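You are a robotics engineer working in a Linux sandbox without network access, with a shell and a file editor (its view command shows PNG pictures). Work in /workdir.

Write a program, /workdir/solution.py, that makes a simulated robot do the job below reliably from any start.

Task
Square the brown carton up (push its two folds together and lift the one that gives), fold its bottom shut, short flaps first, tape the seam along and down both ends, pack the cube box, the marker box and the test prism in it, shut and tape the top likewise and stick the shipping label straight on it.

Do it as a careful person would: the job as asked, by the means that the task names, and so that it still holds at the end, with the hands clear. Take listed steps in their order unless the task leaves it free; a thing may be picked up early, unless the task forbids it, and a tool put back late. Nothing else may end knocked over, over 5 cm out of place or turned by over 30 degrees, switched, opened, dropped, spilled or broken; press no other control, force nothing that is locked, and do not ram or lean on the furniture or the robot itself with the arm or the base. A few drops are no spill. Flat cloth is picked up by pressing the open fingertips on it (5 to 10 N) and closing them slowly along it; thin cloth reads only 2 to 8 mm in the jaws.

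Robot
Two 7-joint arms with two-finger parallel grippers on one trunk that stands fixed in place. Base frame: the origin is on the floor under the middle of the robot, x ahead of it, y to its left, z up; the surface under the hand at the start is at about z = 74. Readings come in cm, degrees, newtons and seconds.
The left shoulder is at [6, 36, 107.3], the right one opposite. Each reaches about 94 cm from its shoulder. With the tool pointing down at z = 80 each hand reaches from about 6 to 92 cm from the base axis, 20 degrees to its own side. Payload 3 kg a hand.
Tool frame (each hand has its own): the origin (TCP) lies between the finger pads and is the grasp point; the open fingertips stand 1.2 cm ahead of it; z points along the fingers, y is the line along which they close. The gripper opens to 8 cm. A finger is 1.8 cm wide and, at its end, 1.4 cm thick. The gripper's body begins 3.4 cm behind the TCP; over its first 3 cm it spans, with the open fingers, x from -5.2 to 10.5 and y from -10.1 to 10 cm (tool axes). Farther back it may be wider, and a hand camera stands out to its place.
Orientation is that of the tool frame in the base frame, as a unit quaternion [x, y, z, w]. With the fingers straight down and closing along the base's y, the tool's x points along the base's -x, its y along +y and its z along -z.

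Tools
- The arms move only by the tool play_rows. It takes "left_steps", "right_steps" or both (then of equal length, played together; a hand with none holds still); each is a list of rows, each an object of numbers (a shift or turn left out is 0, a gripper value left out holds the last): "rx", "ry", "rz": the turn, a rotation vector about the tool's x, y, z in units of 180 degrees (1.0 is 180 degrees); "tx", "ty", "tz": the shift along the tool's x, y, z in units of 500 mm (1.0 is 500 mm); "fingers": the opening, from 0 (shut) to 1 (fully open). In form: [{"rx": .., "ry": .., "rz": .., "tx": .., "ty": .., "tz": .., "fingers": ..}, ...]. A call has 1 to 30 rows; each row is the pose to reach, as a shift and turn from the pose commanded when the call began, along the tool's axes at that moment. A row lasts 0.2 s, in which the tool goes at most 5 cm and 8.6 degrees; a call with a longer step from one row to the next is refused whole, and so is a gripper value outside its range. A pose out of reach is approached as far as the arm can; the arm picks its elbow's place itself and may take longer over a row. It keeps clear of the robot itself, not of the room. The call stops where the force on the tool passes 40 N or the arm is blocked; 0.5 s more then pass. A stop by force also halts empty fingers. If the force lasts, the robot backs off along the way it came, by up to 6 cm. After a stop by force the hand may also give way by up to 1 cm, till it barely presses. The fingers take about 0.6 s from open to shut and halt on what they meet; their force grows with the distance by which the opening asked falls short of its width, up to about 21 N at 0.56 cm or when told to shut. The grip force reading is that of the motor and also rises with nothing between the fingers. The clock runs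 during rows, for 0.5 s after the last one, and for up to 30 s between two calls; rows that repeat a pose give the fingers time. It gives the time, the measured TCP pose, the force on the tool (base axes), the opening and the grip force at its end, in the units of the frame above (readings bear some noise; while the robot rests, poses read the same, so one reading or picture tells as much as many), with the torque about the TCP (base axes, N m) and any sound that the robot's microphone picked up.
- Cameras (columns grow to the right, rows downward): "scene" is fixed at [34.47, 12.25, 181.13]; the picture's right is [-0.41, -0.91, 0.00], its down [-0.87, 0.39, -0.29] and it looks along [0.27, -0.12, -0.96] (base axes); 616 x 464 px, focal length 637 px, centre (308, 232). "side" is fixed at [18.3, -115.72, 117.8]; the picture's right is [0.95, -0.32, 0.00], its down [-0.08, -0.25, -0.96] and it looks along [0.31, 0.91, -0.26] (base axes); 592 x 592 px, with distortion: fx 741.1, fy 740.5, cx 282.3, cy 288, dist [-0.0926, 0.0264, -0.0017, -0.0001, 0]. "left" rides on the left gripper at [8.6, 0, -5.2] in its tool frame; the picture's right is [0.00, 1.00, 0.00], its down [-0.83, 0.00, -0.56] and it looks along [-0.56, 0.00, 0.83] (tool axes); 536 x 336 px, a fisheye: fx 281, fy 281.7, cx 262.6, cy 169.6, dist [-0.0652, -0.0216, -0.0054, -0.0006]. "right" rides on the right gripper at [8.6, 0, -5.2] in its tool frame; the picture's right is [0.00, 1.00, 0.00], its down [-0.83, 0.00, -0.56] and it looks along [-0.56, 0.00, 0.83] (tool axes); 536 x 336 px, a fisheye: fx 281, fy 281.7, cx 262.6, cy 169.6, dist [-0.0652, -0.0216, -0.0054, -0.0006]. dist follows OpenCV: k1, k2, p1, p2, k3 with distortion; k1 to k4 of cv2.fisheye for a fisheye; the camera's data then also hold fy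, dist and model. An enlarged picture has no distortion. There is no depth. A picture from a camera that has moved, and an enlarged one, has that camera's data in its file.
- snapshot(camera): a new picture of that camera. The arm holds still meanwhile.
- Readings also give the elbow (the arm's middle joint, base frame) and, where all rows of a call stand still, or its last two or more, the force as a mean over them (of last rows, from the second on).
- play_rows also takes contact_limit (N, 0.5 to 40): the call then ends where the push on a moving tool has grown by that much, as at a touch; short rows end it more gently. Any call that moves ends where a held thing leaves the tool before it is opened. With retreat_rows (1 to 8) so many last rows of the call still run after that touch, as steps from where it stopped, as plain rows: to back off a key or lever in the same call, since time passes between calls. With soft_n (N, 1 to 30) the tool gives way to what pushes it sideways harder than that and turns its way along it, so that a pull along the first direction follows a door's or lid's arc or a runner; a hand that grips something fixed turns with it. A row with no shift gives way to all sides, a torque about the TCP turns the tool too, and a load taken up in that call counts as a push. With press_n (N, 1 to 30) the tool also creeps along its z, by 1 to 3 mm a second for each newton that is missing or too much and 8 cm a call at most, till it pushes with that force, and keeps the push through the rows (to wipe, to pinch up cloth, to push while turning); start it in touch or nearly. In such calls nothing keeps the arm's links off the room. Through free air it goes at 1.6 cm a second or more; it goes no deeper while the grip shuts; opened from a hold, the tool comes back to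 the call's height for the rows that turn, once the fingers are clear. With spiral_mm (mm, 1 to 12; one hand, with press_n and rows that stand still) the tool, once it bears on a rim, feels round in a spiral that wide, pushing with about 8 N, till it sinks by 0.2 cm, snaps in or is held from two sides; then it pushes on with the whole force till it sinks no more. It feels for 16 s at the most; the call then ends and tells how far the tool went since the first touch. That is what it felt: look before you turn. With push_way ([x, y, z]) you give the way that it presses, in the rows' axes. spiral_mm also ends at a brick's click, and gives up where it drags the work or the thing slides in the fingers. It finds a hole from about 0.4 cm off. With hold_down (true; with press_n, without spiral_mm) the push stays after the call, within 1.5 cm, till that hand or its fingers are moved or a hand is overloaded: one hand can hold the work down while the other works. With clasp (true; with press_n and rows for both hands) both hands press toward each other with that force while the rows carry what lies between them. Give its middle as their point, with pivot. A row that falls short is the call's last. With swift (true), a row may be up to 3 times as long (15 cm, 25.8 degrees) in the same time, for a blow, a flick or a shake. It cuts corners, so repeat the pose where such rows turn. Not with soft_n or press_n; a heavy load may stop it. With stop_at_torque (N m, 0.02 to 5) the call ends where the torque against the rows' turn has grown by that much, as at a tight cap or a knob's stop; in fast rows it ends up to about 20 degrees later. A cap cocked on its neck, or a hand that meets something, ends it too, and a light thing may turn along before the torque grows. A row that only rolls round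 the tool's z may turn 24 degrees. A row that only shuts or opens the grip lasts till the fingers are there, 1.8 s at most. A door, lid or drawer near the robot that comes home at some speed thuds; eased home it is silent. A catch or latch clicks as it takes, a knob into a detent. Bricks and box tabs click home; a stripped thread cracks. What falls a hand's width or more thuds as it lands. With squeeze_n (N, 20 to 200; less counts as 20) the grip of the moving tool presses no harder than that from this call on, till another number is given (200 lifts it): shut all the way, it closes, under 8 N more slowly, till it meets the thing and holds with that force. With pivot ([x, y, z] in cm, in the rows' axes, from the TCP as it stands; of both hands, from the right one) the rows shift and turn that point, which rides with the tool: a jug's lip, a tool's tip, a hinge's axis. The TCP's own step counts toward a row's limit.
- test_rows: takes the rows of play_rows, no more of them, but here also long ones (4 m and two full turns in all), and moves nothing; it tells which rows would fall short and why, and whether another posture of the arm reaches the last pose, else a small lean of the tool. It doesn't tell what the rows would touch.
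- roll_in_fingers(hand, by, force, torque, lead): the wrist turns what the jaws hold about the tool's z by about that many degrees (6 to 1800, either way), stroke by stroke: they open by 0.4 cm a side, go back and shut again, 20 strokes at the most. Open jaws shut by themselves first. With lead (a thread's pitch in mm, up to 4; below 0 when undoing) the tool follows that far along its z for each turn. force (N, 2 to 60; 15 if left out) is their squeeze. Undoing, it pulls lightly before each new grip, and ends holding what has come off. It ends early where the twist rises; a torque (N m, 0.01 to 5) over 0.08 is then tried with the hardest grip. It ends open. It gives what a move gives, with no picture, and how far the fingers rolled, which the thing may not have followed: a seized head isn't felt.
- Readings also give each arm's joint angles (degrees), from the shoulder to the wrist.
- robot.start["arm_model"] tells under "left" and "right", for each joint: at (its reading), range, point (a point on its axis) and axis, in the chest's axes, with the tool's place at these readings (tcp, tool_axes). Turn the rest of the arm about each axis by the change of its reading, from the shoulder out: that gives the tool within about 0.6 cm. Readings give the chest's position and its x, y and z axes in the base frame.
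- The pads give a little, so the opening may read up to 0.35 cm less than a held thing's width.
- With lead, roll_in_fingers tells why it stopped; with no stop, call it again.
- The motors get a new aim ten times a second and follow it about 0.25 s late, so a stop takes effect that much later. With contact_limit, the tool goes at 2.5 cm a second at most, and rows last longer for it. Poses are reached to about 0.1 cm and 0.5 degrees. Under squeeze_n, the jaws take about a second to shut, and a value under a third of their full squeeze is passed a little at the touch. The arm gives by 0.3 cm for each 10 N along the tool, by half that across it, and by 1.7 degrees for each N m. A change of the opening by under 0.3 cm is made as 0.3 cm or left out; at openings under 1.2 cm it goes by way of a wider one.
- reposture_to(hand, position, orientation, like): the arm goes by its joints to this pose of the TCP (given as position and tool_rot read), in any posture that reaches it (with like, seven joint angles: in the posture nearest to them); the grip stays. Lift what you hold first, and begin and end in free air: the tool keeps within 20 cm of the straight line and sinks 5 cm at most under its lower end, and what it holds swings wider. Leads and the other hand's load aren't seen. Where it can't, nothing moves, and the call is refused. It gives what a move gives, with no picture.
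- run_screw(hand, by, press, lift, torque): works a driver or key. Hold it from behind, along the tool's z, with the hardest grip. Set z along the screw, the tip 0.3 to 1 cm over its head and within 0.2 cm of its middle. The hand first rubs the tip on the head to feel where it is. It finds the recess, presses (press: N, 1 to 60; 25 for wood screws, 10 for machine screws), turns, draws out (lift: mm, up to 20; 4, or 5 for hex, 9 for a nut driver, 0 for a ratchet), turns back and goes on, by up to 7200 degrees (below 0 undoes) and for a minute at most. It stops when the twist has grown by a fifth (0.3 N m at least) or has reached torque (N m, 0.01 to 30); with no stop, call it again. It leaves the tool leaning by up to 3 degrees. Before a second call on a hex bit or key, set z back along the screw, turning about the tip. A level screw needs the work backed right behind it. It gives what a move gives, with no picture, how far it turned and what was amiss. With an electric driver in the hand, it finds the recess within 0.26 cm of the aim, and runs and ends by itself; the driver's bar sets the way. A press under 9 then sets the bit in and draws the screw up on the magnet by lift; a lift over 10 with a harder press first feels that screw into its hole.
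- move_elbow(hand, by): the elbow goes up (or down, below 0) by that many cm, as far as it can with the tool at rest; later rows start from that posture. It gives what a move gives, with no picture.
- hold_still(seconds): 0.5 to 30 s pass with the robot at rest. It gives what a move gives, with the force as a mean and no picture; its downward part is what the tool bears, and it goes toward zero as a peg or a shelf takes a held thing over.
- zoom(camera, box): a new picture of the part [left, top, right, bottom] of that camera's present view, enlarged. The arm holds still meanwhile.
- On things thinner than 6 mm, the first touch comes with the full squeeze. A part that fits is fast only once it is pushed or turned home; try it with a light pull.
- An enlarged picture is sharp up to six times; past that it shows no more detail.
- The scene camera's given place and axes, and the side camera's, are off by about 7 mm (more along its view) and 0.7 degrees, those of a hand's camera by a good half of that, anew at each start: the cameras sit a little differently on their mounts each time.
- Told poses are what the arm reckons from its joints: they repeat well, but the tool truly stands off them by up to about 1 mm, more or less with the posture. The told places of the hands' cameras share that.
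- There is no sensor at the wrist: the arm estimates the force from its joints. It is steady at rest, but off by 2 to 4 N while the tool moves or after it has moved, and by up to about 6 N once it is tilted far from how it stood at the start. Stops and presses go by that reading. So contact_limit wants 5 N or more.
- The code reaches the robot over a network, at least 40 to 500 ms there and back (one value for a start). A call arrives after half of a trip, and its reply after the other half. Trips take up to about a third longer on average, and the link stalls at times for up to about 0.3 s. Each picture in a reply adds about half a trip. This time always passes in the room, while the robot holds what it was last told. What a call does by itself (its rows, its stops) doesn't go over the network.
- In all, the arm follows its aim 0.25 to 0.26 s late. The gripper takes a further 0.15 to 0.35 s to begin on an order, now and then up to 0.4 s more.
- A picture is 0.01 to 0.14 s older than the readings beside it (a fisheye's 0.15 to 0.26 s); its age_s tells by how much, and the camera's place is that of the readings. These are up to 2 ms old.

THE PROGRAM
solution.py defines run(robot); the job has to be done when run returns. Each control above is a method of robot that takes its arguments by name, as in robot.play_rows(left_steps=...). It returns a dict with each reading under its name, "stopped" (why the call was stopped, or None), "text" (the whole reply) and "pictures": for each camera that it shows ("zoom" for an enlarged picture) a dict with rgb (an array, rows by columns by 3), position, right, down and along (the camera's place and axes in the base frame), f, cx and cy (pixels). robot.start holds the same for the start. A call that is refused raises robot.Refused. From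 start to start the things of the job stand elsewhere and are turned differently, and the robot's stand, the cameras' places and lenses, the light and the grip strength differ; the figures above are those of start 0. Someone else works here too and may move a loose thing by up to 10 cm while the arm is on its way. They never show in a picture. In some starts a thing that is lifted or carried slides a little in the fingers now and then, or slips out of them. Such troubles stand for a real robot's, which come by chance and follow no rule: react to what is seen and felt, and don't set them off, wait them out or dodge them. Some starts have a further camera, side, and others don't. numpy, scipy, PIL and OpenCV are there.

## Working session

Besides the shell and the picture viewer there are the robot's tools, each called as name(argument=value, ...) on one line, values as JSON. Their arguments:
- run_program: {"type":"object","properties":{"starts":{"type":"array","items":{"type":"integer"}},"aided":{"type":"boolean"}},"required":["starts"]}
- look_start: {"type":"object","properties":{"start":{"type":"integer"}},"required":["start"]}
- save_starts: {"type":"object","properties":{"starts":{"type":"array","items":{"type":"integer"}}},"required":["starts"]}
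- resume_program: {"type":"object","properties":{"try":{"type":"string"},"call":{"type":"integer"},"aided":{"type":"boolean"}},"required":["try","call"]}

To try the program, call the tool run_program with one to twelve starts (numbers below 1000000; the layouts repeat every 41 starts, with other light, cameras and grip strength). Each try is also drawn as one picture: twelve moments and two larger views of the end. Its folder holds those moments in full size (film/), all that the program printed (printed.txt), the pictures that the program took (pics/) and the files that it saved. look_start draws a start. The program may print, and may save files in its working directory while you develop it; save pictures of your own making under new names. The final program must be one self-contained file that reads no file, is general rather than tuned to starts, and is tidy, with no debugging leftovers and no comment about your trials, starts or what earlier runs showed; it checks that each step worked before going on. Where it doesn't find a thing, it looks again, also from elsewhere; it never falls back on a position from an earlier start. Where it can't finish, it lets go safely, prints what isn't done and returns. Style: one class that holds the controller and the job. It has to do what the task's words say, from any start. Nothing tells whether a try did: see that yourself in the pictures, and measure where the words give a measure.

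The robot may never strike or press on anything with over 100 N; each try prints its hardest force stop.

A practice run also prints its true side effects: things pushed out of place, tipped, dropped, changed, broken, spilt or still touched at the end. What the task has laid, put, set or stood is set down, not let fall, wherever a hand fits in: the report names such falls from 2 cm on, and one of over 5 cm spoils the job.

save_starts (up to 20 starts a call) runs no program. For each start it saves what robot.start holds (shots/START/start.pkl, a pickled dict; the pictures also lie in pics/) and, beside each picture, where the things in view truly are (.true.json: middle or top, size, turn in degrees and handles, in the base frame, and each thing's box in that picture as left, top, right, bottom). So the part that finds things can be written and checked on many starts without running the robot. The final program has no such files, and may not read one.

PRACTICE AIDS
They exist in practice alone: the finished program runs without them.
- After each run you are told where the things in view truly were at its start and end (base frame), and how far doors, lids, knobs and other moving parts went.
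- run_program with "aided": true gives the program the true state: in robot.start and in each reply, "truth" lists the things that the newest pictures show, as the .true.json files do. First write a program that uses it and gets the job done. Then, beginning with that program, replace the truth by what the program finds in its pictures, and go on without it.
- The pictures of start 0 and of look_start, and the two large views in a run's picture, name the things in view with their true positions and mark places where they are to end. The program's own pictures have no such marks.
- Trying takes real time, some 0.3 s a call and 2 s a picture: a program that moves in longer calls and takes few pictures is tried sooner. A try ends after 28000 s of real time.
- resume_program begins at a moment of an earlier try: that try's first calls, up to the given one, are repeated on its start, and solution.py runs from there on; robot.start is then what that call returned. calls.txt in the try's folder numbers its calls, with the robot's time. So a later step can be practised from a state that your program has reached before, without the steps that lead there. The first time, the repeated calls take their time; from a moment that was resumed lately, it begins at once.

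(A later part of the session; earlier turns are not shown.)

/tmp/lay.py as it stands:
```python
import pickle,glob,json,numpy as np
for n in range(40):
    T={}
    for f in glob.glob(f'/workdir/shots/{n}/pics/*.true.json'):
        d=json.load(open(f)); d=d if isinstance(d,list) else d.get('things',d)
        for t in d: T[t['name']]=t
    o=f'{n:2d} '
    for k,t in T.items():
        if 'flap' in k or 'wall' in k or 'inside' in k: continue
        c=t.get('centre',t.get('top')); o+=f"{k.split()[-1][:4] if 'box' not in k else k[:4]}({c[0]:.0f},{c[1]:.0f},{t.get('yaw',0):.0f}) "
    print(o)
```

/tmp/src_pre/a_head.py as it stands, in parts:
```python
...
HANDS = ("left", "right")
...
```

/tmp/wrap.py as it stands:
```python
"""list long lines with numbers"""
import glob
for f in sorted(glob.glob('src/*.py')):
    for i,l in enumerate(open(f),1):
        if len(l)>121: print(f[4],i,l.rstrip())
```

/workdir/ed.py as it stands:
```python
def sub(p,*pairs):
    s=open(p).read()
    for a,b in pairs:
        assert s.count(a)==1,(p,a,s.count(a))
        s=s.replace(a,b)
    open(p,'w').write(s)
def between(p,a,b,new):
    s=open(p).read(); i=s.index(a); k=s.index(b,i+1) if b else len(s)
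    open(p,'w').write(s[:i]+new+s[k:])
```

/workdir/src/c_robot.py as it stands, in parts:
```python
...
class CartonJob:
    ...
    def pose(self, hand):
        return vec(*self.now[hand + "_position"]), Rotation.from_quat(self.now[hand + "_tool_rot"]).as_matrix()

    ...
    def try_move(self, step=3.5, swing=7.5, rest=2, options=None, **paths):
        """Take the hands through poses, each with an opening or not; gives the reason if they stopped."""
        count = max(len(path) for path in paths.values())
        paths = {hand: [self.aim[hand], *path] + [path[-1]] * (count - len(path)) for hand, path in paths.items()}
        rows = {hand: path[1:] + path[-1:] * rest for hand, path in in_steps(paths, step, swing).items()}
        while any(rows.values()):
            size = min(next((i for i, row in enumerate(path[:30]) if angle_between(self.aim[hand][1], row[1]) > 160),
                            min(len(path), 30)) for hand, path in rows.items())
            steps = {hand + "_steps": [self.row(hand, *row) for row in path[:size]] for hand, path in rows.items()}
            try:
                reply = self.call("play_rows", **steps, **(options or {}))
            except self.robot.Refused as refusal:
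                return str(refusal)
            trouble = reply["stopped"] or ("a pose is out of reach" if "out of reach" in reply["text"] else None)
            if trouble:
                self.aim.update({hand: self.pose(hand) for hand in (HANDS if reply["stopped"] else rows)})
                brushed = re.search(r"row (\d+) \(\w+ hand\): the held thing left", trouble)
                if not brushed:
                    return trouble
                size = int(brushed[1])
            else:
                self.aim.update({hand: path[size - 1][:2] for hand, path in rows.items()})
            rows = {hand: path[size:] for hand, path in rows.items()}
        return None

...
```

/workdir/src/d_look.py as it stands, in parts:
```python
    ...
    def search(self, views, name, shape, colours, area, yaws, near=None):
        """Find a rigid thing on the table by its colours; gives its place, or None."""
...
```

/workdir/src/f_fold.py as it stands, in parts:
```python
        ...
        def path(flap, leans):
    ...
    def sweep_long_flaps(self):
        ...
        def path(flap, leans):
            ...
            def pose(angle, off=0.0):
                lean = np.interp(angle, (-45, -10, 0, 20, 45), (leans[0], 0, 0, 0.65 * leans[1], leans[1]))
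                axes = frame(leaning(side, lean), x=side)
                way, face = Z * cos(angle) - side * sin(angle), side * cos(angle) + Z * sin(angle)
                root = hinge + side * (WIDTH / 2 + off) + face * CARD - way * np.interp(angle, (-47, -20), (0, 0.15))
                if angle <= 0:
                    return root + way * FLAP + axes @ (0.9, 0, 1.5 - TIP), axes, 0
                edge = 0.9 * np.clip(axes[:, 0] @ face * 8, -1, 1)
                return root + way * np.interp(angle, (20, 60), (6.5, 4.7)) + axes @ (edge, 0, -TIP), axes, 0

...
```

```bash
cd /workdir; python - <<'E'
from ed import *
sub('src/f_fold.py',('(leans[0], 0, 0, 0.65 * leans[1], leans[1])','(leans[0], 0, 2.5, 0.65 * leans[1], leans[1])'))
between('src/c_robot.py','''            trouble = reply["stopped"] or ("a pose''','''            rows = {hand: path[size:]''','''            stopped, short = reply["stopped"], "out of reach" in reply["text"]
            self.aim.update({hand: self.pose(hand) if stopped or short else rows[hand][size - 1][:2]
                             for hand in (HANDS if stopped else rows)})
            if stopped:
                brushed = re.search(r"row (\\d+) \\(\\w+ hand\\): the held thing left", stopped)
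                if not brushed:
                    return stopped
                size = int(brushed[1])
            misses = re.findall(r"short by ([\\d.]+) cm and ([\\d.]+) degrees", reply["text"])
            if short and max((float(cm) + float(degrees) / 4 for cm, degrees in misses), default=1) >= 1:
                return "a pose is out of reach"
''')
E
sed -n 58,84p src/c_robot.py; grep -a -n "^27[0-9] \|^28[0-9] \|^29[0-4] \|^## item\|STOPPED" runs/080_start42/log.txt | cut -c1-150 | sed -n 1,40p
```

```text
        count = max(len(path) for path in paths.values())
        paths = {hand: [self.aim[hand], *path] + [path[-1]] * (count - len(path)) for hand, path in paths.items()}
        rows = {hand: path[1:] + path[-1:] * rest for hand, path in in_steps(paths, step, swing).items()}
        while any(rows.values()):
            size = min(next((i for i, row in enumerate(path[:30]) if angle_between(self.aim[hand][1], row[1]) > 160),
                            min(len(path), 30)) for hand, path in rows.items())
            steps = {hand + "_steps": [self.row(hand, *row) for row in path[:size]] for hand, path in rows.items()}
            try:
                reply = self.call("play_rows", **steps, **(options or {}))
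            except self.robot.Refused as refusal:
                return str(refusal)
            stopped, short = reply["stopped"], "out of reach" in reply["text"]
            self.aim.update({hand: self.pose(hand) if stopped or short else rows[hand][size - 1][:2]
                             for hand in (HANDS if stopped else rows)})
            if stopped:
                brushed = re.search(r"row (\d+) \(\w+ hand\): the held thing left", stopped)
                if not brushed:
                    return stopped
                size = int(brushed[1])
            misses = re.findall(r"short by ([\d.]+) cm and ([\d.]+) degrees", reply["text"])
            if short and max((float(cm) + float(degrees) / 4 for cm, degrees in misses), default=1) >= 1:
                return "a pose is out of reach"
            rows = {hand: path[size:] for hand, path in rows.items()}
        return None

    def move(self, **arguments):
        trouble = self.try_move(**arguments)
320:## item cube box [61.3 10.4] y113 s0.73 true ([60.9, 10.4, 75.5], 113.0)
336:270 repo t726 l[ 73.4  28.1 122.1] F[-1.4 -1.7 -2.7] g7.96 q[  6   1   1 114   5  20  -9] r[ 48.7 -33.9 115. ] F[ 0.9 -1.6 -0.7] g0.00 q[  7 -26  
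337:271 repo t728 l[ 59.9   6.7 116.3] F[-0.8 -2.6 -1.8] g7.96 q[ 16  -7  13 128  14  21  21] r[ 48.7 -33.9 115. ] F[ 0.8 -1.3 -0.5] g0.00 q[  7 -26  
338:272 repo t732 l[61.3 17.4 89.3] F[-0.8 -1.9  0.7] g7.96 q[ 20  18  -2 127  37  26  99] r[ 48.7 -33.9 115. ] F[ 2.1 -1.6 -0.1] g0.00 q[  7 -26  -6 
339:273 hold t733 l[61.3 17.4 89.3] F[-0.7 -1.8  0.7] g7.96 q[ 20  18  -2 127  37  26  99] r[ 48.7 -33.9 115. ] F[ 2.  -1.6 -0.1] g0.00 q[  7 -26  -6 
340:## item cube box [60.8 17.6] y113 s0.85 true ([60.9, 17.2, 75.5], 113.0)
341:275 play t736 l[60.8 17.6 81.3] F[ 0.5 -0.6  1.5] g7.96 q[ 16  28   4 126  46  18  88] r[ 48.7 -33.9 115. ] F[ 1.8 -1.2 -0.9] g0.00 q[  7 -26  -6 
342:276 play t739 l[60.8 17.6 76.3] F[-0.7  0.2  2.2] g7.96 q[ 13  35   7 122  51  14  83] r[ 48.7 -33.9 115. ] F[ 1.7 -1.2 -1.2] g0.00 q[  7 -26  -6 
343:277 play t741 l[60.8 17.6 76.3] F[-0.5 -0.3  2.6] g5.30 q[ 13  35   7 122  50  14  83] r[ 48.7 -33.9 115. ] F[ 1.7 -1.2 -1.2] g0.00 q[  7 -26  -6 
344:278 play t743 l[60.7 17.6 90.3] F[ 0.  -0.2 -1.5] g5.30 q[ 20  16  -2 128  37  27  98] r[ 48.8 -33.9 115. ] F[ 1.8 -1.7 -1.6] g0.00 q[  7 -26  -6 
346:279 repo t744 l[68.6 27.  96.2] F[-1.6 -1.7 -0.5] g5.30 q[ 23  16 -16 120  27  30 114] r[ 48.8 -33.9 115. ] F[ 0.7 -1.9 -2.5] g0.00 q[  7 -26  -6 
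347:280 repo t747 l[ 80.4  13.6 101.7] F[-1.3 -1.3 -0.8] g5.30 q[24 33 -8 89 13 34 99] r[ 48.7 -33.9 115. ] F[ 0.5 -1.3 -1.9] g0.00 q[  7 -26  -6 135 
348:281 repo t749 l[ 62.8 -11.  100. ] F[ 1.8  1.3 -0.2] g5.30 q[38 44 -6 64 23 80 66] r[ 48.7 -34.  115. ] F[ 0.5 -0.7 -1.9] g0.00 q[  7 -26  -6 135 
350:282 play t756 l[ 62.9 -11.   85.5] F[0.6 0.2 2.4] g5.30 q[38 53 -4 69 25 66 61] r[ 48.7 -33.9 115. ] F[-0.4 -1.2 -2.1] g0.00 q[  7 -26  -6 135   4
351:283 play t761 l[61.3 -9.6 79. ] F[ 1.6 -0.1  1.8] g5.30 q[38 74 -6 39 19 90 72] r[ 48.7 -33.9 115. ] F[-1.3 -1.7 -1.7] g0.00 q[  7 -26  -6 135   4
352:284 play t764 l[61.3 -9.7 77.6] F[-0.5  0.5  2.9] g5.30 q[38 76 -5 36 19 90 72] r[ 48.7 -33.9 115. ] F[-1.3 -1.7 -1.7] g0.00 q[  7 -26  -6 135   4
353:285 play t765 l[61.3 -9.7 77.6] F[-0.8  0.7  3.5] g6.29 q[38 76 -5 36 19 90 72] r[ 48.7 -33.9 115. ] F[-1.3 -1.7 -1.7] g0.00 q[  7 -26  -6 135   4
354:286 play t768 l[ 63.  -11.   80.5] F[ 0.1 -0.3  1.1] g6.29 q[38 58 -3 67 24 63 61] r[ 48.7 -33.9 115. ] F[-1.9 -1.6 -1. ] g0.00 q[  7 -26  -6 135 
355:287 play t771 l[ 64.2 -12.1  80. ] F[-0.4  0.2  0.9] g0.00 q[35 55  1 76 30 46 50] r[ 48.7 -33.9 115. ] F[-1.8 -1.6 -1.1] g0.00 q[  7 -26  -6 135 
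356:288 play t774 l[ 64.3 -12.2  77.8] F[-0.6 -1.9  0.4] g0.00 q[35 58  2 75 30 45 50] r[ 48.7 -33.9 115. ] F[-1.8 -1.6 -1.1] g0.00 q[  7 -26  -6 135 
358:289 play t778 l[ 63.2 -11.3  77.4] F[ 0.7 -0.8  1.4] g7.96 q[37 62 -3 65 24 61 60] r[ 48.7 -33.9 115. ] F[-2.  -2.3 -0.9] g0.00 q[  7 -26  -6 135 
360:290 play t779 l[ 63.2 -11.3  77.4] F[ 0.4 -0.1  1.9] g5.98 q[37 62 -2 64 25 61 60] r[ 48.7 -33.9 115. ] F[-2.  -2.3 -0.9] g0.00 q[  7 -26  -6 135 
361:291 play t783 l[ 62.9 -11.1 100. ] F[ 1.4 -0.3  1.7] g5.98 q[39 44 -6 63 23 80 66] r[ 48.7 -33.9 115. ] F[-1.6 -2.  -0.7] g0.00 q[  7 -26  -6 135 
362:292 repo t787 l[ 48.7  12.  115. ] F[ 0.7 -0.2  0. ] g5.98 q[ 16 -17  11 126   8  64 -35] r[ 48.7 -33.9 115. ] F[-0.5 -1.7  0.3] g0.00 q[  7 -26  
363:293 hold t788 l[ 48.7  12.  115. ] F[ 0.5 -0.1  0. ] g5.98 q[ 16 -17  11 126   8  64 -35] r[ 48.7 -33.9 115. ] F[-0.6 -1.6  0.4] g0.00 q[  7 -26  
375:## item marker box [77.6 16.2] y167 s0.93 true ([77.4, 16.1, 75.7], -13.0)
392:## item marker box [76.3 13.8] y12 s0.87 true ([76.2, 13.9, 75.7], 12.0)
421:## item test prism [61.7 29.3] y35 s0.90 true ([61.5, 29.4, 75.8], 125.0)
486:## STOPPED 398 in sweep_long_flaps: a move was stopped (a pose is out of reach)
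539:## STOPPED 446 in sweep_long_flaps: a move was stopped (a pose is out of reach)
```

```bash
cd /workdir; sed -n 356,359p runs/080_start42/log.txt | sed 's/r\[.*q\[[^]]*\] !/!/' | cut -c1-400; grep -a -h "leant" runs/07[1-9]*/log.txt runs/08*/log.txt | grep -v "^##" | sed 's/ r\[.*q\[[^]]*\] !/ !/' | cut -c1-260; grep -a -l "leant" runs/07[1-9]*/log.txt runs/08*/log.txt; grep -a "^## saw" runs/080_start42/log.txt | sed -n 11,14p | cut -c1-200; head -1 runs/080_start42/log.txt >/dev/null; grep -a "## tab" runs/080_start42/log.txt | cut -c1-100
```

```text
288 play t774 l[ 64.3 -12.2  77.8] F[-0.6 -1.9  0.4] g0.00 q[35 58  2 75 30 45 50] !None ['the left wrist leant on something, up to 13 N']
## ! 288  the left wrist leant on something, up to 13 N
289 play t778 l[ 63.2 -11.3  77.4] F[ 0.7 -0.8  1.4] g7.96 q[37 62 -3 65 24 61 60] !None ['the left wrist leant on something, up to 12 N']
## ! 289  the left wrist leant on something, up to 12 N
276 play t675 l[67.9 15.6 85.8] F[-1.6  1.5  1. ] g8.02 q[ -28   51   55  101  -50   56 -112] !stopped in row 6 (left hand): the arm was blocked; the commanded pose is now the measured one ['the left forearm leant on something, up to 15 N']
279 repo t681 l[69.2 16.5 98.1] F[-1.   0.8  1. ] g8.02 q[ -34   43   65   98  -48   67 -112] !stopped (left hand): the arm was blocked; the commanded pose is now the measured one ['the left forearm leant on something, up to 19 N', 'stopped (left hand): the ar
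281 repo t686 l[70.6 16.4 96.9] F[-0.9  1.3  2.5] g8.02 q[ -32   43   63   99  -55   63 -108] !stopped (left hand): the arm was blocked; the commanded pose is now the measured one ['the left forearm leant on something, up to 47 N', 'hardest press of base, trun
283 repo t689 l[71.4 16.6 95.9] F[-1.5  0.7  1.7] g8.02 q[ -33   46   64   99  -63   63 -104] !stopped (left hand): the arm was blocked; the commanded pose is now the measured one ['the left forearm leant on something, up to 22 N', 'hardest press of base, trun
285 repo t692 l[71.2 16.4 99. ] F[0.5 0.8 1. ] g8.02 q[ -34   44   68   99  -62   65 -104] !stopped (left hand): the arm was blocked; the commanded pose is now the measured one ['the left forearm leant on something, up to 25 N', 'hardest press of base, trunk o
286 play t694 l[ 70.4  15.9 101.9] F[-1.2  0.1  2.4] g8.02 q[ -36   42   70   99  -59   67 -105] !None ['the left forearm leant on something, up to 5 N', 'hardest press of base, trunk or arm so far: 37 N']
288 play t774 l[ 64.3 -12.2  77.8] F[-0.6 -1.9  0.4] g0.00 q[35 58  2 75 30 45 50] !None ['the left wrist leant on something, up to 13 N']
289 play t778 l[ 63.2 -11.3  77.4] F[ 0.7 -0.8  1.4] g7.96 q[37 62 -3 65 24 61 60] !None ['the left wrist leant on something, up to 12 N']
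runs/077_start32/log.txt
runs/080_start42/log.txt
## saw [ 63.3 -14.3] y-68.6 o92.9 f[] s0.90 | C[62.9, -13.8, 90.5] y-69 t180 I[67.1, -12.2, 82.4] w[87.7] b90,90,-,91 t1,0,-0,-0 
## saw [ 63.4 -15.1] y-59.0 o92.8 f[] s0.91 | C[62.9, -14.7, 90.5] y-59 t180 I[66.7, -12.4, 82.4] w[87.7] b90,90,-,91 t1,0,0,-0 
## saw [ 64.1 -15.6] y-40.4 o93.1 f[] s0.94 | C[63.2, -15.2, 90.5] y-40 t180 I[66.1, -11.8, 82.4] w[87.7] b90,90,-,91 t1,0,0,-0 
## saw [ 63.1 -10.6] y-40.6 o92.0 f[ 2.  0. -1. -1.] s0.92 | C[67.9, -4.3, 79.2] y-40 t90 I[62.7, -10.6, 74.8] w[87.7] b-,-,-,- t-1,0,0,-0 
## tab 52 46 -74 leaf [91.9 -8.7] cam [ 0.6  0.4 -0.3 -0.3  0.2 -0.1] [-0.  -0.6  0.1  0.2  0.   0. 
```

```bash
cd /workdir; export OMP_NUM_THREADS=1; (python dry.py 32 17 & python dry.py 1 5; wait) | cut -c1-300; python wrap.py; ./mk quiet; cp -r src old/src_081
```

```text
1 xe 52.333333333333336 st [ 62.83 -11.  ] legs 150 cpu 32 tape:grasp_gun cost 23 | pack:DRAG cube [0. 7.] 0 | pack:DRAG mark [-2. -3.] 30
32 xe 50.00000000000001 st [62. -7.] legs 148 cpu 37 pack:drag_item left ball28 feeder -1 | pack:drag_item left ball22 feeder -1 | pack:DRAG cube [-3.  0.] -30
17 xe 49.0 st [ 61. -13.] legs 140 cpu 30 tape:grasp_gun cost 22
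5 xe 39.0 st [ 54. -13.] legs 152 cpu 35 square:open_walls left ball24 feeder -1 | tape:grasp_gun cost 22 | pack:DRAG cube [-4.  2.] -30 | tape2:play left ball20 feeder -0
```

run_program(starts=[41,45,57,61,62,64,66,67,68,69,70,72], aided=true)

```text
start 41: the program ran to its end; ended at 1618 s after 644 calls; force stops 2, the hardest at 45 N; side effects: none; picture: runs/081_start41/film.png
truly, at the start (base frame, cm): brown carton middle [59.2, -11.2, 74.2], turned -86.0 degrees; cube box middle [45.8, 42.3, 75.5], turned -3.0 degrees; brown carton inside top [54.8, -11.6, 82.3], turned -86.0 degrees; marker box middle [51.3, 20.2, 75.7], turned 110.0 degrees; test prism middle [58.3, 35.9, 75.8], turned 150.0 degrees; shipping label middle [71.8, 23.9, 81.5], turned -61.0 degrees; brown carton left bottom flap middle [50.3, -8.9, 74.8], turned to 0.0 degrees (shut 90.0, open 0.0); brown carton front bottom flap middle [50.1, -11.9, 74.2], turned to 0.0 degrees (shut 90.0, open 0.0); brown carton left wall middle [59.0, -8.2, 74.8], turned to 2.0 degrees (shut 90.0, open 0.0); brown carton back bottom flap middle [51.3, -27.9, 75.1], turned to 0.0 degrees (shut 90.0, open 0.0); brown carton left top flap middle [67.7, -7.6, 74.8], turned to 0.0 degrees (shut 90.0, open 0.0); brown carton back wall middle [60.4, -27.2, 75.1], turned to 178.0 degrees (shut 90.0, open 0.0); brown carton front top flap middle [68.3, -10.5, 74.2], turned to 0.0 degrees (shut 90.0, open 0.0); brown carton right bottom flap middle [51.9, -30.8, 74.5], turned to -0.0 degrees (shut 90.0, open 0.0); brown carton right wall middle [60.7, -30.2, 74.5], turned to 2.0 degrees (shut 90.0, open 0.0); brown carton back top flap middle [69.5, -26.5, 75.1], turned to 0.0 degrees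 (shut 90.0, open 0.0)
truly, at the end (base frame, cm): brown carton middle [60.8, -11.4, 79.2], turned -71.0 degrees; cube box middle [51.1, -6.5, 76.2], turned 17.0 degrees; brown carton inside top [53.1, -14.1, 74.8], turned -71.0 degrees; marker box middle [52.9, -14.4, 76.2], turned 8.0 degrees; test prism middle [52.3, -14.0, 79.7], turned 96.0 degrees; shipping label middle [57.1, -13.0, 84.5], turned -162.0 degrees; brown carton left top flap middle [51.0, -7.5, 83.9], turned to 89.9 degrees (shut 90.0, open 0.0); brown carton right top flap middle [55.3, -21.1, 83.9], turned to 89.9 degrees (shut 90.0, open 0.0); brown carton back top flap middle [49.3, -15.9, 84.3], turned to 89.9 degrees (shut 90.0, open 0.0); brown carton left wall middle [49.5, -3.7, 79.2], turned to 88.1 degrees (shut 90.0, open 0.0); brown carton back wall middle [45.5, -17.2, 79.3], turned to 91.9 degrees (shut 90.0, open 0.0); brown carton right wall middle [56.7, -24.9, 79.2], turned to 88.1 degrees (shut 90.0, open 0.0); brown carton front top flap middle [57.0, -12.7, 84.3], turned to 90.2 degrees (shut 90.0, open 0.0)
truly, parts that move: brown carton left bottom flap turns from 90 (shut) to 0 (open) degrees: 0 at the start, 0 to 152.4 on the way, 89.7 at the end; brown carton front bottom flap turns from 90 (shut) to 0 (open) degrees: 0 at the start, -90.2 to 90.3 on the way, 90 at the end; brown carton left wall turns from 90 (shut) to 0 (open) degrees: 2 at the start, 2 to 135 on the way, 88.1 at the end; brown carton back bottom flap turns from 90 (shut) to 0 (open) degrees: 0 at the start, -92.6 to 90.3 on the way, 89.9 at the end; brown carton left top flap turns from 90 (shut) to 0 (open) degrees: 0 at the start, 0 to 139.6 on the way, 89.9 at the end; brown carton back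 wall turns from 90 (shut) to 0 (open) degrees: 178 at the start, 45 to 178 on the way, 91.9 at the end; brown carton front top flap turns from 90 (shut) to 0 (open) degrees: 0 at the start, -91.9 to 90.3 on the way, 90.2 at the end; brown carton right bottom flap turns from 90 (shut) to 0 (open) degrees: -0 at the start, -0 to 150 on the way, 89.7 at the end
!! 174 the tape gun slipped out of the hand: stopped in row 6 (right hand): the held thing left the tool; the commanded pose is now the measured one
STOPPED 174 in lay_gun_down: the tape gun slipped out of the hand
!! 317 the marker box slipped out of the hand: stopped in row 6 (left hand): the held thing left the tool; the commanded pose is now the measured one
STOPPED 317 in take_item: the marker box slipped out of the hand
STOPPED 330 in take_item: the marker box is not in the hand
STOPPED 501 in lay_tape: the tape does not take on the second end
! 506 stopped in row 27 (right hand): the force on the tool passed its limit at 40 N (the readin 
STOPPED 506 in lay_gun_down: a move was stopped (stopped in row 27 (right hand): the force on the tool passed its limit at 40 N (the readings are from after the stop); the command
! 511 stopped in row 30 (right hand): the force on the tool passed its limit at 45 N (the readin 
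STOPPED 511 in lay_gun_down: a move was stopped (stopped in row 30 (right hand): the force on the tool passed its limit at 45 N (the readings are from after the stop); the command
bare 2
FAILED in label call 644: on
    skew = self.label_skew()
  File "solution.py", line 2418, in label_skew
    s = CartonJob.label_skew(self); t = self.T["shipping label"]
  File "solution.py", line 2245, in label_skew
    values, agree = fit(views, [self.filled_mask(view, "white") for view in views],
                                ~~~~~~~~~~~~~~~~^^^^^^^^^^^^^^^
TypeError: CartonJob.filled_mask() missing 1 required positional argument: 'gap'

done: survey 11, room 31, square 47, stand 74, splay 84, short 113, long 128, tape 238, turn 269, pack 394, short2 426, long2 456, tape2 605

start 45: the program ran to its end; ended at 1337 s after 498 calls; force stops 0; side effects: none; picture: runs/081_start45/film.png
truly, at the start (base frame, cm): brown carton middle [57.4, -10.2, 74.2], turned -95.0 degrees; cube box middle [47.9, 9.3, 75.5], turned -156.0 degrees; brown carton inside top [53.0, -9.8, 82.3], turned -95.0 degrees; marker box middle [66.4, 10.6, 75.7], turned -156.0 degrees; test prism middle [50.7, 27.2, 75.8], turned 147.0 degrees; shipping label middle [72.4, 24.3, 81.5], turned -97.0 degrees; brown carton back wall middle [55.9, -26.1, 75.1], turned to 178.0 degrees (shut 90.0, open 0.0); brown carton back top flap middle [65.0, -27.0, 75.1], turned to 0.0 degrees (shut 90.0, open 0.0); brown carton back bottom flap middle [46.8, -25.3, 75.1], turned to 0.0 degrees (shut 90.0, open 0.0); brown carton front top flap middle [66.5, -11.0, 74.2], turned to 0.0 degrees (shut 90.0, open 0.0); brown carton right bottom flap middle [47.0, -28.3, 74.5], turned to -0.0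 degrees (shut 90.0, open 0.0); brown carton left wall middle [57.7, -7.2, 74.8], turned to 2.0 degrees (shut 90.0, open 0.0); brown carton left top flap middle [66.4, -8.0, 74.8], turned to 0.0 degrees (shut 90.0, open 0.0); brown carton front bottom flap middle [48.3, -9.3, 74.2], turned to 0.0 degrees (shut 90.0, open 0.0); brown carton left bottom flap middle [49.0, -6.4, 74.8], turned to 0.0 degrees (shut 90.0, open 0.0); red tape gun middle [59.5, -43.4, 76.9], turned -18.0 degrees
truly, at the end (base frame, cm): brown carton middle [59.0, -13.2, 79.2], turned -73.0 degrees; cube box middle [48.6, -8.0, 76.2], turned 18.0 degrees; brown carton inside top [51.2, -15.6, 74.8], turned -73.0 degrees; marker box middle [50.5, -15.8, 76.4], turned 6.0 degrees; test prism middle [50.9, -15.2, 79.9], turned 97.0 degrees; shipping label middle [55.1, -14.4, 84.5], turned -164.0 degrees; brown carton right top flap middle [53.2, -22.7, 83.9], turned to 89.9 degrees (shut 90.0, open 0.0); brown carton back top flap middle [47.4, -17.2, 84.3], turned to 89.9 degrees (shut 90.0, open 0.0); brown carton left top flap middle [49.3, -9.0, 83.9], turned to 89.9 degrees (shut 90.0, open 0.0); brown carton left wall middle [48.0, -5.1, 79.2], turned to 88.2 degrees (shut 90.0, open 0.0); brown carton right wall middle [54.5, -26.5, 79.2], turned to 88.2 degrees (shut 90.0, open 0.0); brown carton back wall middle [43.5, -18.4, 79.2], turned to 91.8 degrees (shut 90.0, open 0.0); brown carton front top flap middle [55.1, -14.4, 84.3], turned to 90.2 degrees (shut 90.0, open 0.0); brown carton right bottom flap middle [53.2, -22.7, 74.5], turned to 89.7 degrees (shut 90.0, open 0.0)
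truly, parts that move: brown carton back wall turns from 90 (shut) to 0 (open) degrees: 178 at the start, 45 to 178 on the way, 91.8 at the end; brown carton back top flap turns from 90 (shut) to 0 (open) degrees: 0 at the start, -89.7 to 90.3 on the way, 89.9 at the end; brown carton back bottom flap turns from 90 (shut) to 0 (open) degrees: 0 at the start, -94.9 to 90.3 on the way, 90 at the end; brown carton front top flap turns from 90 (shut) to 0 (open) degrees: 0 at the start, -91.6 to 90.3 on the way, 90.2 at the end; brown carton right bottom flap turns from 90 (shut) to 0 (open) degrees: -0 at the start, -0 to 151.9 on the way, 89.7 at the end; brown carton left wall turns from 90 (shut) to 0 (open) degrees: 2 at the start, 2 to 135 on the way, 88.2 at the end; brown carton left top flap turns from 90 (shut) to 0 (open) degrees: 0 at the start, 0 to 139.5 on the way, 89.9 at the end; brown carton front bottom flap turns from 90 (shut) to 0 (open) degrees: 0 at the start, -90.2 to 90.3 on the way, 90 at the end
FAILED in label call 498: on
    skew = self.label_skew()
  File "solution.py", line 2418, in label_skew
    s = CartonJob.label_skew(self); t = self.T["shipping label"]
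  File "solution.py", line 2245, in label_skew
    values, agree = fit(views, [self.filled_mask(view, "white") for view in views],
                                ~~~~~~~~~~~~~~~~^^^^^^^^^^^^^^^
TypeError: CartonJob.filled_mask() missing 1 required positional argument: 'gap'

done: survey 11, room 42, square 58, stand 85, splay 95, short 124, long 137, tape 198, turn 229, pack 331, short2 363, long2 393, tape2 459

start 57: the program ran to its end; ended at 1215 s after 483 calls; force stops 0; side effects: none; picture: runs/081_start57/film.png
truly, at the start (base frame, cm): brown carton middle [62.8, -3.2, 74.2], turned -100.0 degrees; cube box middle [57.3, 21.1, 75.5], turned -118.0 degrees; brown carton inside top [58.4, -2.4, 82.3], turned -100.0 degrees; marker box middle [61.1, 40.5, 75.7], turned 80.0 degrees; test prism middle [47.8, 35.0, 75.8], turned 128.0 degrees; shipping label middle [71.7, 22.3, 81.5], turned -104.0 degrees; brown carton back bottom flap middle [51.1, -17.4, 75.1], turned to 0.0 degrees (shut 90.0, open 0.0); brown carton right bottom flap middle [51.0, -20.4, 74.5], turned to -0.0 degrees (shut 90.0, open 0.0); brown carton back wall middle [60.1, -19.0, 75.1], turned to 178.0 degrees (shut 90.0, open 0.0); brown carton front bottom flap middle [53.8, -1.6, 74.2], turned to 0.0 degrees (shut 90.0, open 0.0); brown carton left bottom flap middle [54.7, 1.3, 74.8], turned to 0.0 degrees (shut 90.0, open 0.0); brown carton right wall middle [59.6, -21.9, 74.5], turned to 2.0 degrees (shut 90.0, open 0.0); brown carton left wall middle [63.3, -0.2, 74.8], turned to 2.0 degrees (shut 90.0, open 0.0); brown carton back top flap middle [69.1, -20.5, 75.1], turned to 0.0 degrees (shut 90.0, open 0.0); brown carton right top flap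 middle [68.2, -23.4, 74.5], turned to -0.0 degrees (shut 90.0, open 0.0); brown carton front top flap middle [71.8, -4.7, 74.2], turned to 0.0 degrees (shut 90.0, open 0.0)
truly, at the end (base frame, cm): brown carton middle [59.0, -13.7, 79.3], turned -74.0 degrees; cube box middle [48.4, -8.4, 76.2], turned 18.0 degrees; brown carton inside top [51.1, -16.0, 74.8], turned -74.0 degrees; marker box middle [50.2, -16.6, 76.4], turned 5.0 degrees; test prism middle [50.5, -16.7, 79.9], turned 96.0 degrees; shipping label middle [54.9, -15.0, 84.5], turned -164.0 degrees; brown carton right top flap middle [53.1, -23.1, 83.9], turned to 89.9 degrees (shut 90.0, open 0.0); brown carton back top flap middle [47.3, -17.6, 84.3], turned to 89.9 degrees (shut 90.0, open 0.0); brown carton left top flap middle [49.3, -9.3, 83.9], turned to 89.9 degrees (shut 90.0, open 0.0); brown carton right wall middle [54.3, -26.9, 79.2], turned to 88.2 degrees (shut 90.0, open 0.0); brown carton back wall middle [43.4, -18.7, 79.2], turned to 91.8 degrees (shut 90.0, open 0.0); brown carton left wall middle [48.1, -5.5, 79.2], turned to 88.2 degrees (shut 90.0, open 0.0); brown carton front top flap middle [55.1, -14.8, 84.3], turned to 90.2 degrees (shut 90.0, open 0.0); brown carton right bottom flap middle [53.1, -23.1, 74.6], turned to 89.7 degrees (shut 90.0, open 0.0)
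truly, parts that move: brown carton back bottom flap turns from 90 (shut) to 0 (open) degrees: 0 at the start, -94.2 to 90.3 on the way, 89.9 at the end; brown carton right bottom flap turns from 90 (shut) to 0 (open) degrees: -0 at the start, -0 to 149 on the way, 89.7 at the end; brown carton back wall turns from 90 (shut) to 0 (open) degrees: 178 at the start, 45 to 178 on the way, 91.8 at the end; brown carton front bottom flap turns from 90 (shut) to 0 (open) degrees: 0 at the start, -90.2 to 90.3 on the way, 89.9 at the end; brown carton left bottom flap turns from 90 (shut) to 0 (open) degrees: 0 at the start, 0 to 149.5 on the way, 89.7 at the end; brown carton right wall turns from 90 (shut) to 0 (open) degrees: 2 at the start, 2 to 135 on the way, 88.2 at the end; brown carton left wall turns from 90 (shut) to 0 (open) degrees: 2 at the start, 2 to 135 on the way, 88.2 at the end; brown carton back top flap turns from 90 (shut) to 0 (open) degrees: 0 at the start, -89.4 to 90.3 on the way, 89.9 at the end
STOPPED 267 in take_item: the marker box is not in the hand
FAILED in label call 483: on
    skew = self.label_skew()
  File "solution.py", line 2418, in label_skew
    s = CartonJob.label_skew(self); t = self.T["shipping label"]
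  File "solution.py", line 2245, in label_skew
    values, agree = fit(views, [self.filled_mask(view, "white") for view in views],
                                ~~~~~~~~~~~~~~~~^^^^^^^^^^^^^^^
TypeError: CartonJob.filled_mask() missing 1 required positional argument: 'gap'

done: survey 11, room 42, square 58, stand 72, splay 82, short 110, long 123, tape 188, turn 219, pack 320, short2 351, long2 380, tape2 444

start 61: the program ran to its end; ended at 1329 s after 484 calls; force stops 0; side effects: none; picture: runs/081_start61/film.png
truly, at the start (base frame, cm): brown carton middle [57.5, -2.0, 74.2], turned -90.0 degrees; cube box middle [44.6, 19.2, 75.5], turned -30.0 degrees; brown carton inside top [53.0, -2.0, 82.3], turned -90.0 degrees; marker box middle [59.1, 21.9, 75.7], turned -94.0 degrees; test prism middle [58.5, 38.2, 75.8], turned -10.0 degrees; shipping label middle [73.0, 25.0, 81.5], turned -90.0 degrees; brown carton front bottom flap middle [48.4, -2.0, 74.2], turned to 0.0 degrees (shut 90.0, open 0.0); brown carton left bottom flap middle [48.8, 1.0, 74.8], turned to 0.0 degrees (shut 90.0, open 0.0); brown carton back bottom flap middle [48.4, -18.0, 75.1], turned to 0.0 degrees (shut 90.0, open 0.0); brown carton left wall middle [57.5, 1.0, 74.8], turned to 2.0 degrees (shut 90.0, open 0.0); brown carton back wall middle [57.5, -18.0, 75.1], turned to 178.0 degrees (shut 90.0, open 0.0); brown carton right bottom flap middle [48.8, -21.0, 74.5], turned to -0.0 degrees (shut 90.0, open 0.0); brown carton right wall middle [57.5, -21.0, 74.5], turned to 2.0 degrees (shut 90.0, open 0.0); brown carton left top flap middle [66.2, 1.0, 74.8], turned to 0.0 degrees (shut 90.0, open 0.0); brown carton front top flap middle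 [66.6, -2.0, 74.2], turned to 0.0 degrees (shut 90.0, open 0.0); brown carton back top flap middle [66.6, -18.0, 75.1], turned to 0.0 degrees (shut 90.0, open 0.0)
truly, at the end (base frame, cm): brown carton middle [60.3, -13.1, 79.3], turned -74.0 degrees; cube box middle [50.5, -7.8, 76.2], turned 16.0 degrees; brown carton inside top [52.5, -15.4, 74.8], turned -74.0 degrees; marker box middle [51.9, -15.8, 76.2], turned 7.0 degrees; test prism middle [51.9, -15.5, 79.7], turned -82.0 degrees; shipping label middle [56.3, -14.5, 84.5], turned -165.0 degrees; brown carton right top flap middle [54.4, -22.5, 83.9], turned to 89.9 degrees (shut 90.0, open 0.0); brown carton back top flap middle [48.6, -17.1, 84.3], turned to 89.9 degrees (shut 90.0, open 0.0); brown carton left top flap middle [50.6, -8.8, 83.9], turned to 89.9 degrees (shut 90.0, open 0.0); brown carton left wall middle [49.4, -5.0, 79.2], turned to 88.2 degrees (shut 90.0, open 0.0); brown carton back wall middle [44.7, -18.2, 79.2], turned to 91.8 degrees (shut 90.0, open 0.0); brown carton right wall middle [55.7, -26.4, 79.2], turned to 88.2 degrees (shut 90.0, open 0.0); brown carton front top flap middle [56.4, -14.3, 84.3], turned to 90.2 degrees (shut 90.0, open 0.0)
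truly, parts that move: brown carton front bottom flap turns from 90 (shut) to 0 (open) degrees: 0 at the start, -90.2 to 90.3 on the way, 89.9 at the end; brown carton left bottom flap turns from 90 (shut) to 0 (open) degrees: 0 at the start, 0 to 151.1 on the way, 89.7 at the end; brown carton back bottom flap turns from 90 (shut) to 0 (open) degrees: 0 at the start, -94.1 to 90.3 on the way, 89.9 at the end; brown carton left wall turns from 90 (shut) to 0 (open) degrees: 2 at the start, 2 to 135 on the way, 88.2 at the end; brown carton back wall turns from 90 (shut) to 0 (open) degrees: 178 at the start, 45 to 178 on the way, 91.8 at the end; brown carton right bottom flap turns from 90 (shut) to 0 (open) degrees: -0 at the start, -0 to 150.8 on the way, 89.7 at the end; brown carton right wall turns from 90 (shut) to 0 (open) degrees: 2 at the start, 2 to 135 on the way, 88.2 at the end; brown carton left top flap turns from 90 (shut) to 0 (open) degrees: 0 at the start, 0 to 139.6 on the way, 89.9 at the end
FAILED in label call 484: on
    skew = self.label_skew()
  File "solution.py", line 2418, in label_skew
    s = CartonJob.label_skew(self); t = self.T["shipping label"]
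  File "solution.py", line 2245, in label_skew
    values, agree = fit(views, [self.filled_mask(view, "white") for view in views],
                                ~~~~~~~~~~~~~~~~^^^^^^^^^^^^^^^
TypeError: CartonJob.filled_mask() missing 1 required positional argument: 'gap'

done: survey 11, room 42, square 58, stand 74, splay 84, short 113, long 127, tape 195, turn 227, pack 321, short2 352, long2 382, tape2 444

start 62: the program ran to its end; ended at 1301 s after 477 calls; force stops 0; side effects: none; picture: runs/081_start62/film.png
truly, at the start (base frame, cm): brown carton middle [57.5, 3.0, 74.2], turned -90.0 degrees; cube box middle [63.6, 43.0, 75.5], turned 6.0 degrees; brown carton inside top [53.0, 3.0, 82.3], turned -90.0 degrees; marker box middle [48.7, 20.0, 75.7], turned -30.0 degrees; test prism middle [51.0, 42.9, 75.8], turned -119.0 degrees; shipping label middle [73.0, 30.0, 81.5], turned -90.0 degrees; brown carton back bottom flap middle [48.4, -13.0, 75.1], turned to 0.0 degrees (shut 90.0, open 0.0); brown carton front bottom flap middle [48.4, 3.0, 74.2], turned to 0.0 degrees (shut 90.0, open 0.0); brown carton left bottom flap middle [48.8, 6.0, 74.8], turned to 0.0 degrees (shut 90.0, open 0.0); brown carton right bottom flap middle [48.8, -16.0, 74.5], turned to -0.0 degrees (shut 90.0, open 0.0); brown carton back wall middle [57.5, -13.0, 75.1], turned to 178.0 degrees (shut 90.0, open 0.0); brown carton left wall middle [57.5, 6.0, 74.8], turned to 2.0 degrees (shut 90.0, open 0.0); brown carton right wall middle [57.5, -16.0, 74.5], turned to 2.0 degrees (shut 90.0, open 0.0); label feeder middle [75.6, 30.0, 77.7], turned -90.0 degrees; brown carton left top flap middle [66.2, 6.0, 74.8], turned to 0.0 degrees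 (shut 90.0, open 0.0); brown carton back top flap middle [66.6, -13.0, 75.1], turned to 0.0 degrees (shut 90.0, open 0.0)
truly, at the end (base frame, cm): brown carton middle [59.6, -13.4, 79.2], turned -74.0 degrees; cube box middle [48.8, -8.2, 76.2], turned -163.0 degrees; brown carton inside top [51.7, -15.7, 74.8], turned -74.0 degrees; marker box middle [50.7, -16.3, 76.2], turned 6.0 degrees; test prism middle [50.5, -16.6, 79.8], turned -84.0 degrees; shipping label middle [55.4, -14.5, 84.5], turned -165.0 degrees; brown carton right top flap middle [53.6, -22.8, 83.9], turned to 90.7 degrees (shut 90.0, open 0.0); brown carton back top flap middle [47.9, -17.3, 84.3], turned to 89.9 degrees (shut 90.0, open 0.0); brown carton left top flap middle [49.9, -9.0, 83.9], turned to 89.9 degrees (shut 90.0, open 0.0); brown carton left wall middle [48.7, -5.2, 79.2], turned to 88.1 degrees (shut 90.0, open 0.0); brown carton right wall middle [54.9, -26.7, 79.2], turned to 88.1 degrees (shut 90.0, open 0.0); brown carton back wall middle [44.0, -18.4, 79.2], turned to 91.9 degrees (shut 90.0, open 0.0); brown carton front top flap middle [55.7, -14.5, 84.3], turned to 90.2 degrees (shut 90.0, open 0.0); brown carton right bottom flap middle [53.6, -22.8, 74.5], turned to 89.7 degrees (shut 90.0, open 0.0)
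truly, parts that move: brown carton back bottom flap turns from 90 (shut) to 0 (open) degrees: 0 at the start, -92.9 to 90.3 on the way, 90 at the end; brown carton front bottom flap turns from 90 (shut) to 0 (open) degrees: 0 at the start, -90.6 to 90.3 on the way, 90 at the end; brown carton left bottom flap turns from 90 (shut) to 0 (open) degrees: 0 at the start, 0 to 153.4 on the way, 89.7 at the end; brown carton right bottom flap turns from 90 (shut) to 0 (open) degrees: -0 at the start, -0.1 to 150.6 on the way, 89.7 at the end; brown carton back wall turns from 90 (shut) to 0 (open) degrees: 178 at the start, 45 to 178 on the way, 91.9 at the end; brown carton left wall turns from 90 (shut) to 0 (open) degrees: 2 at the start, 2 to 135 on the way, 88.1 at the end; brown carton right wall turns from 90 (shut) to 0 (open) degrees: 2 at the start, 2 to 135 on the way, 88.1 at the end; brown carton left top flap turns from 90 (shut) to 0 (open) degrees: 0 at the start, 0 to 139.4 on the way, 89.9 at the end
FAILED in label call 477: on
    skew = self.label_skew()
  File "solution.py", line 2418, in label_skew
    s = CartonJob.label_skew(self); t = self.T["shipping label"]
  File "solution.py", line 2245, in label_skew
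    values, agree = fit(views, [self.filled_mask(view, "white") for view in views],
                                ~~~~~~~~~~~~~~~~^^^^^^^^^^^^^^^
TypeError: CartonJob.filled_mask() missing 1 required positional argument: 'gap'

done: survey 11, room 42, square 58, stand 74, splay 84, short 113, long 126, tape 190, turn 221, pack 311, short2 344, long2 374, tape2 439

start 64: the program ran to its end; ended at 1370 s after 497 calls; force stops 0; side effects: none; picture: runs/081_start64/film.png
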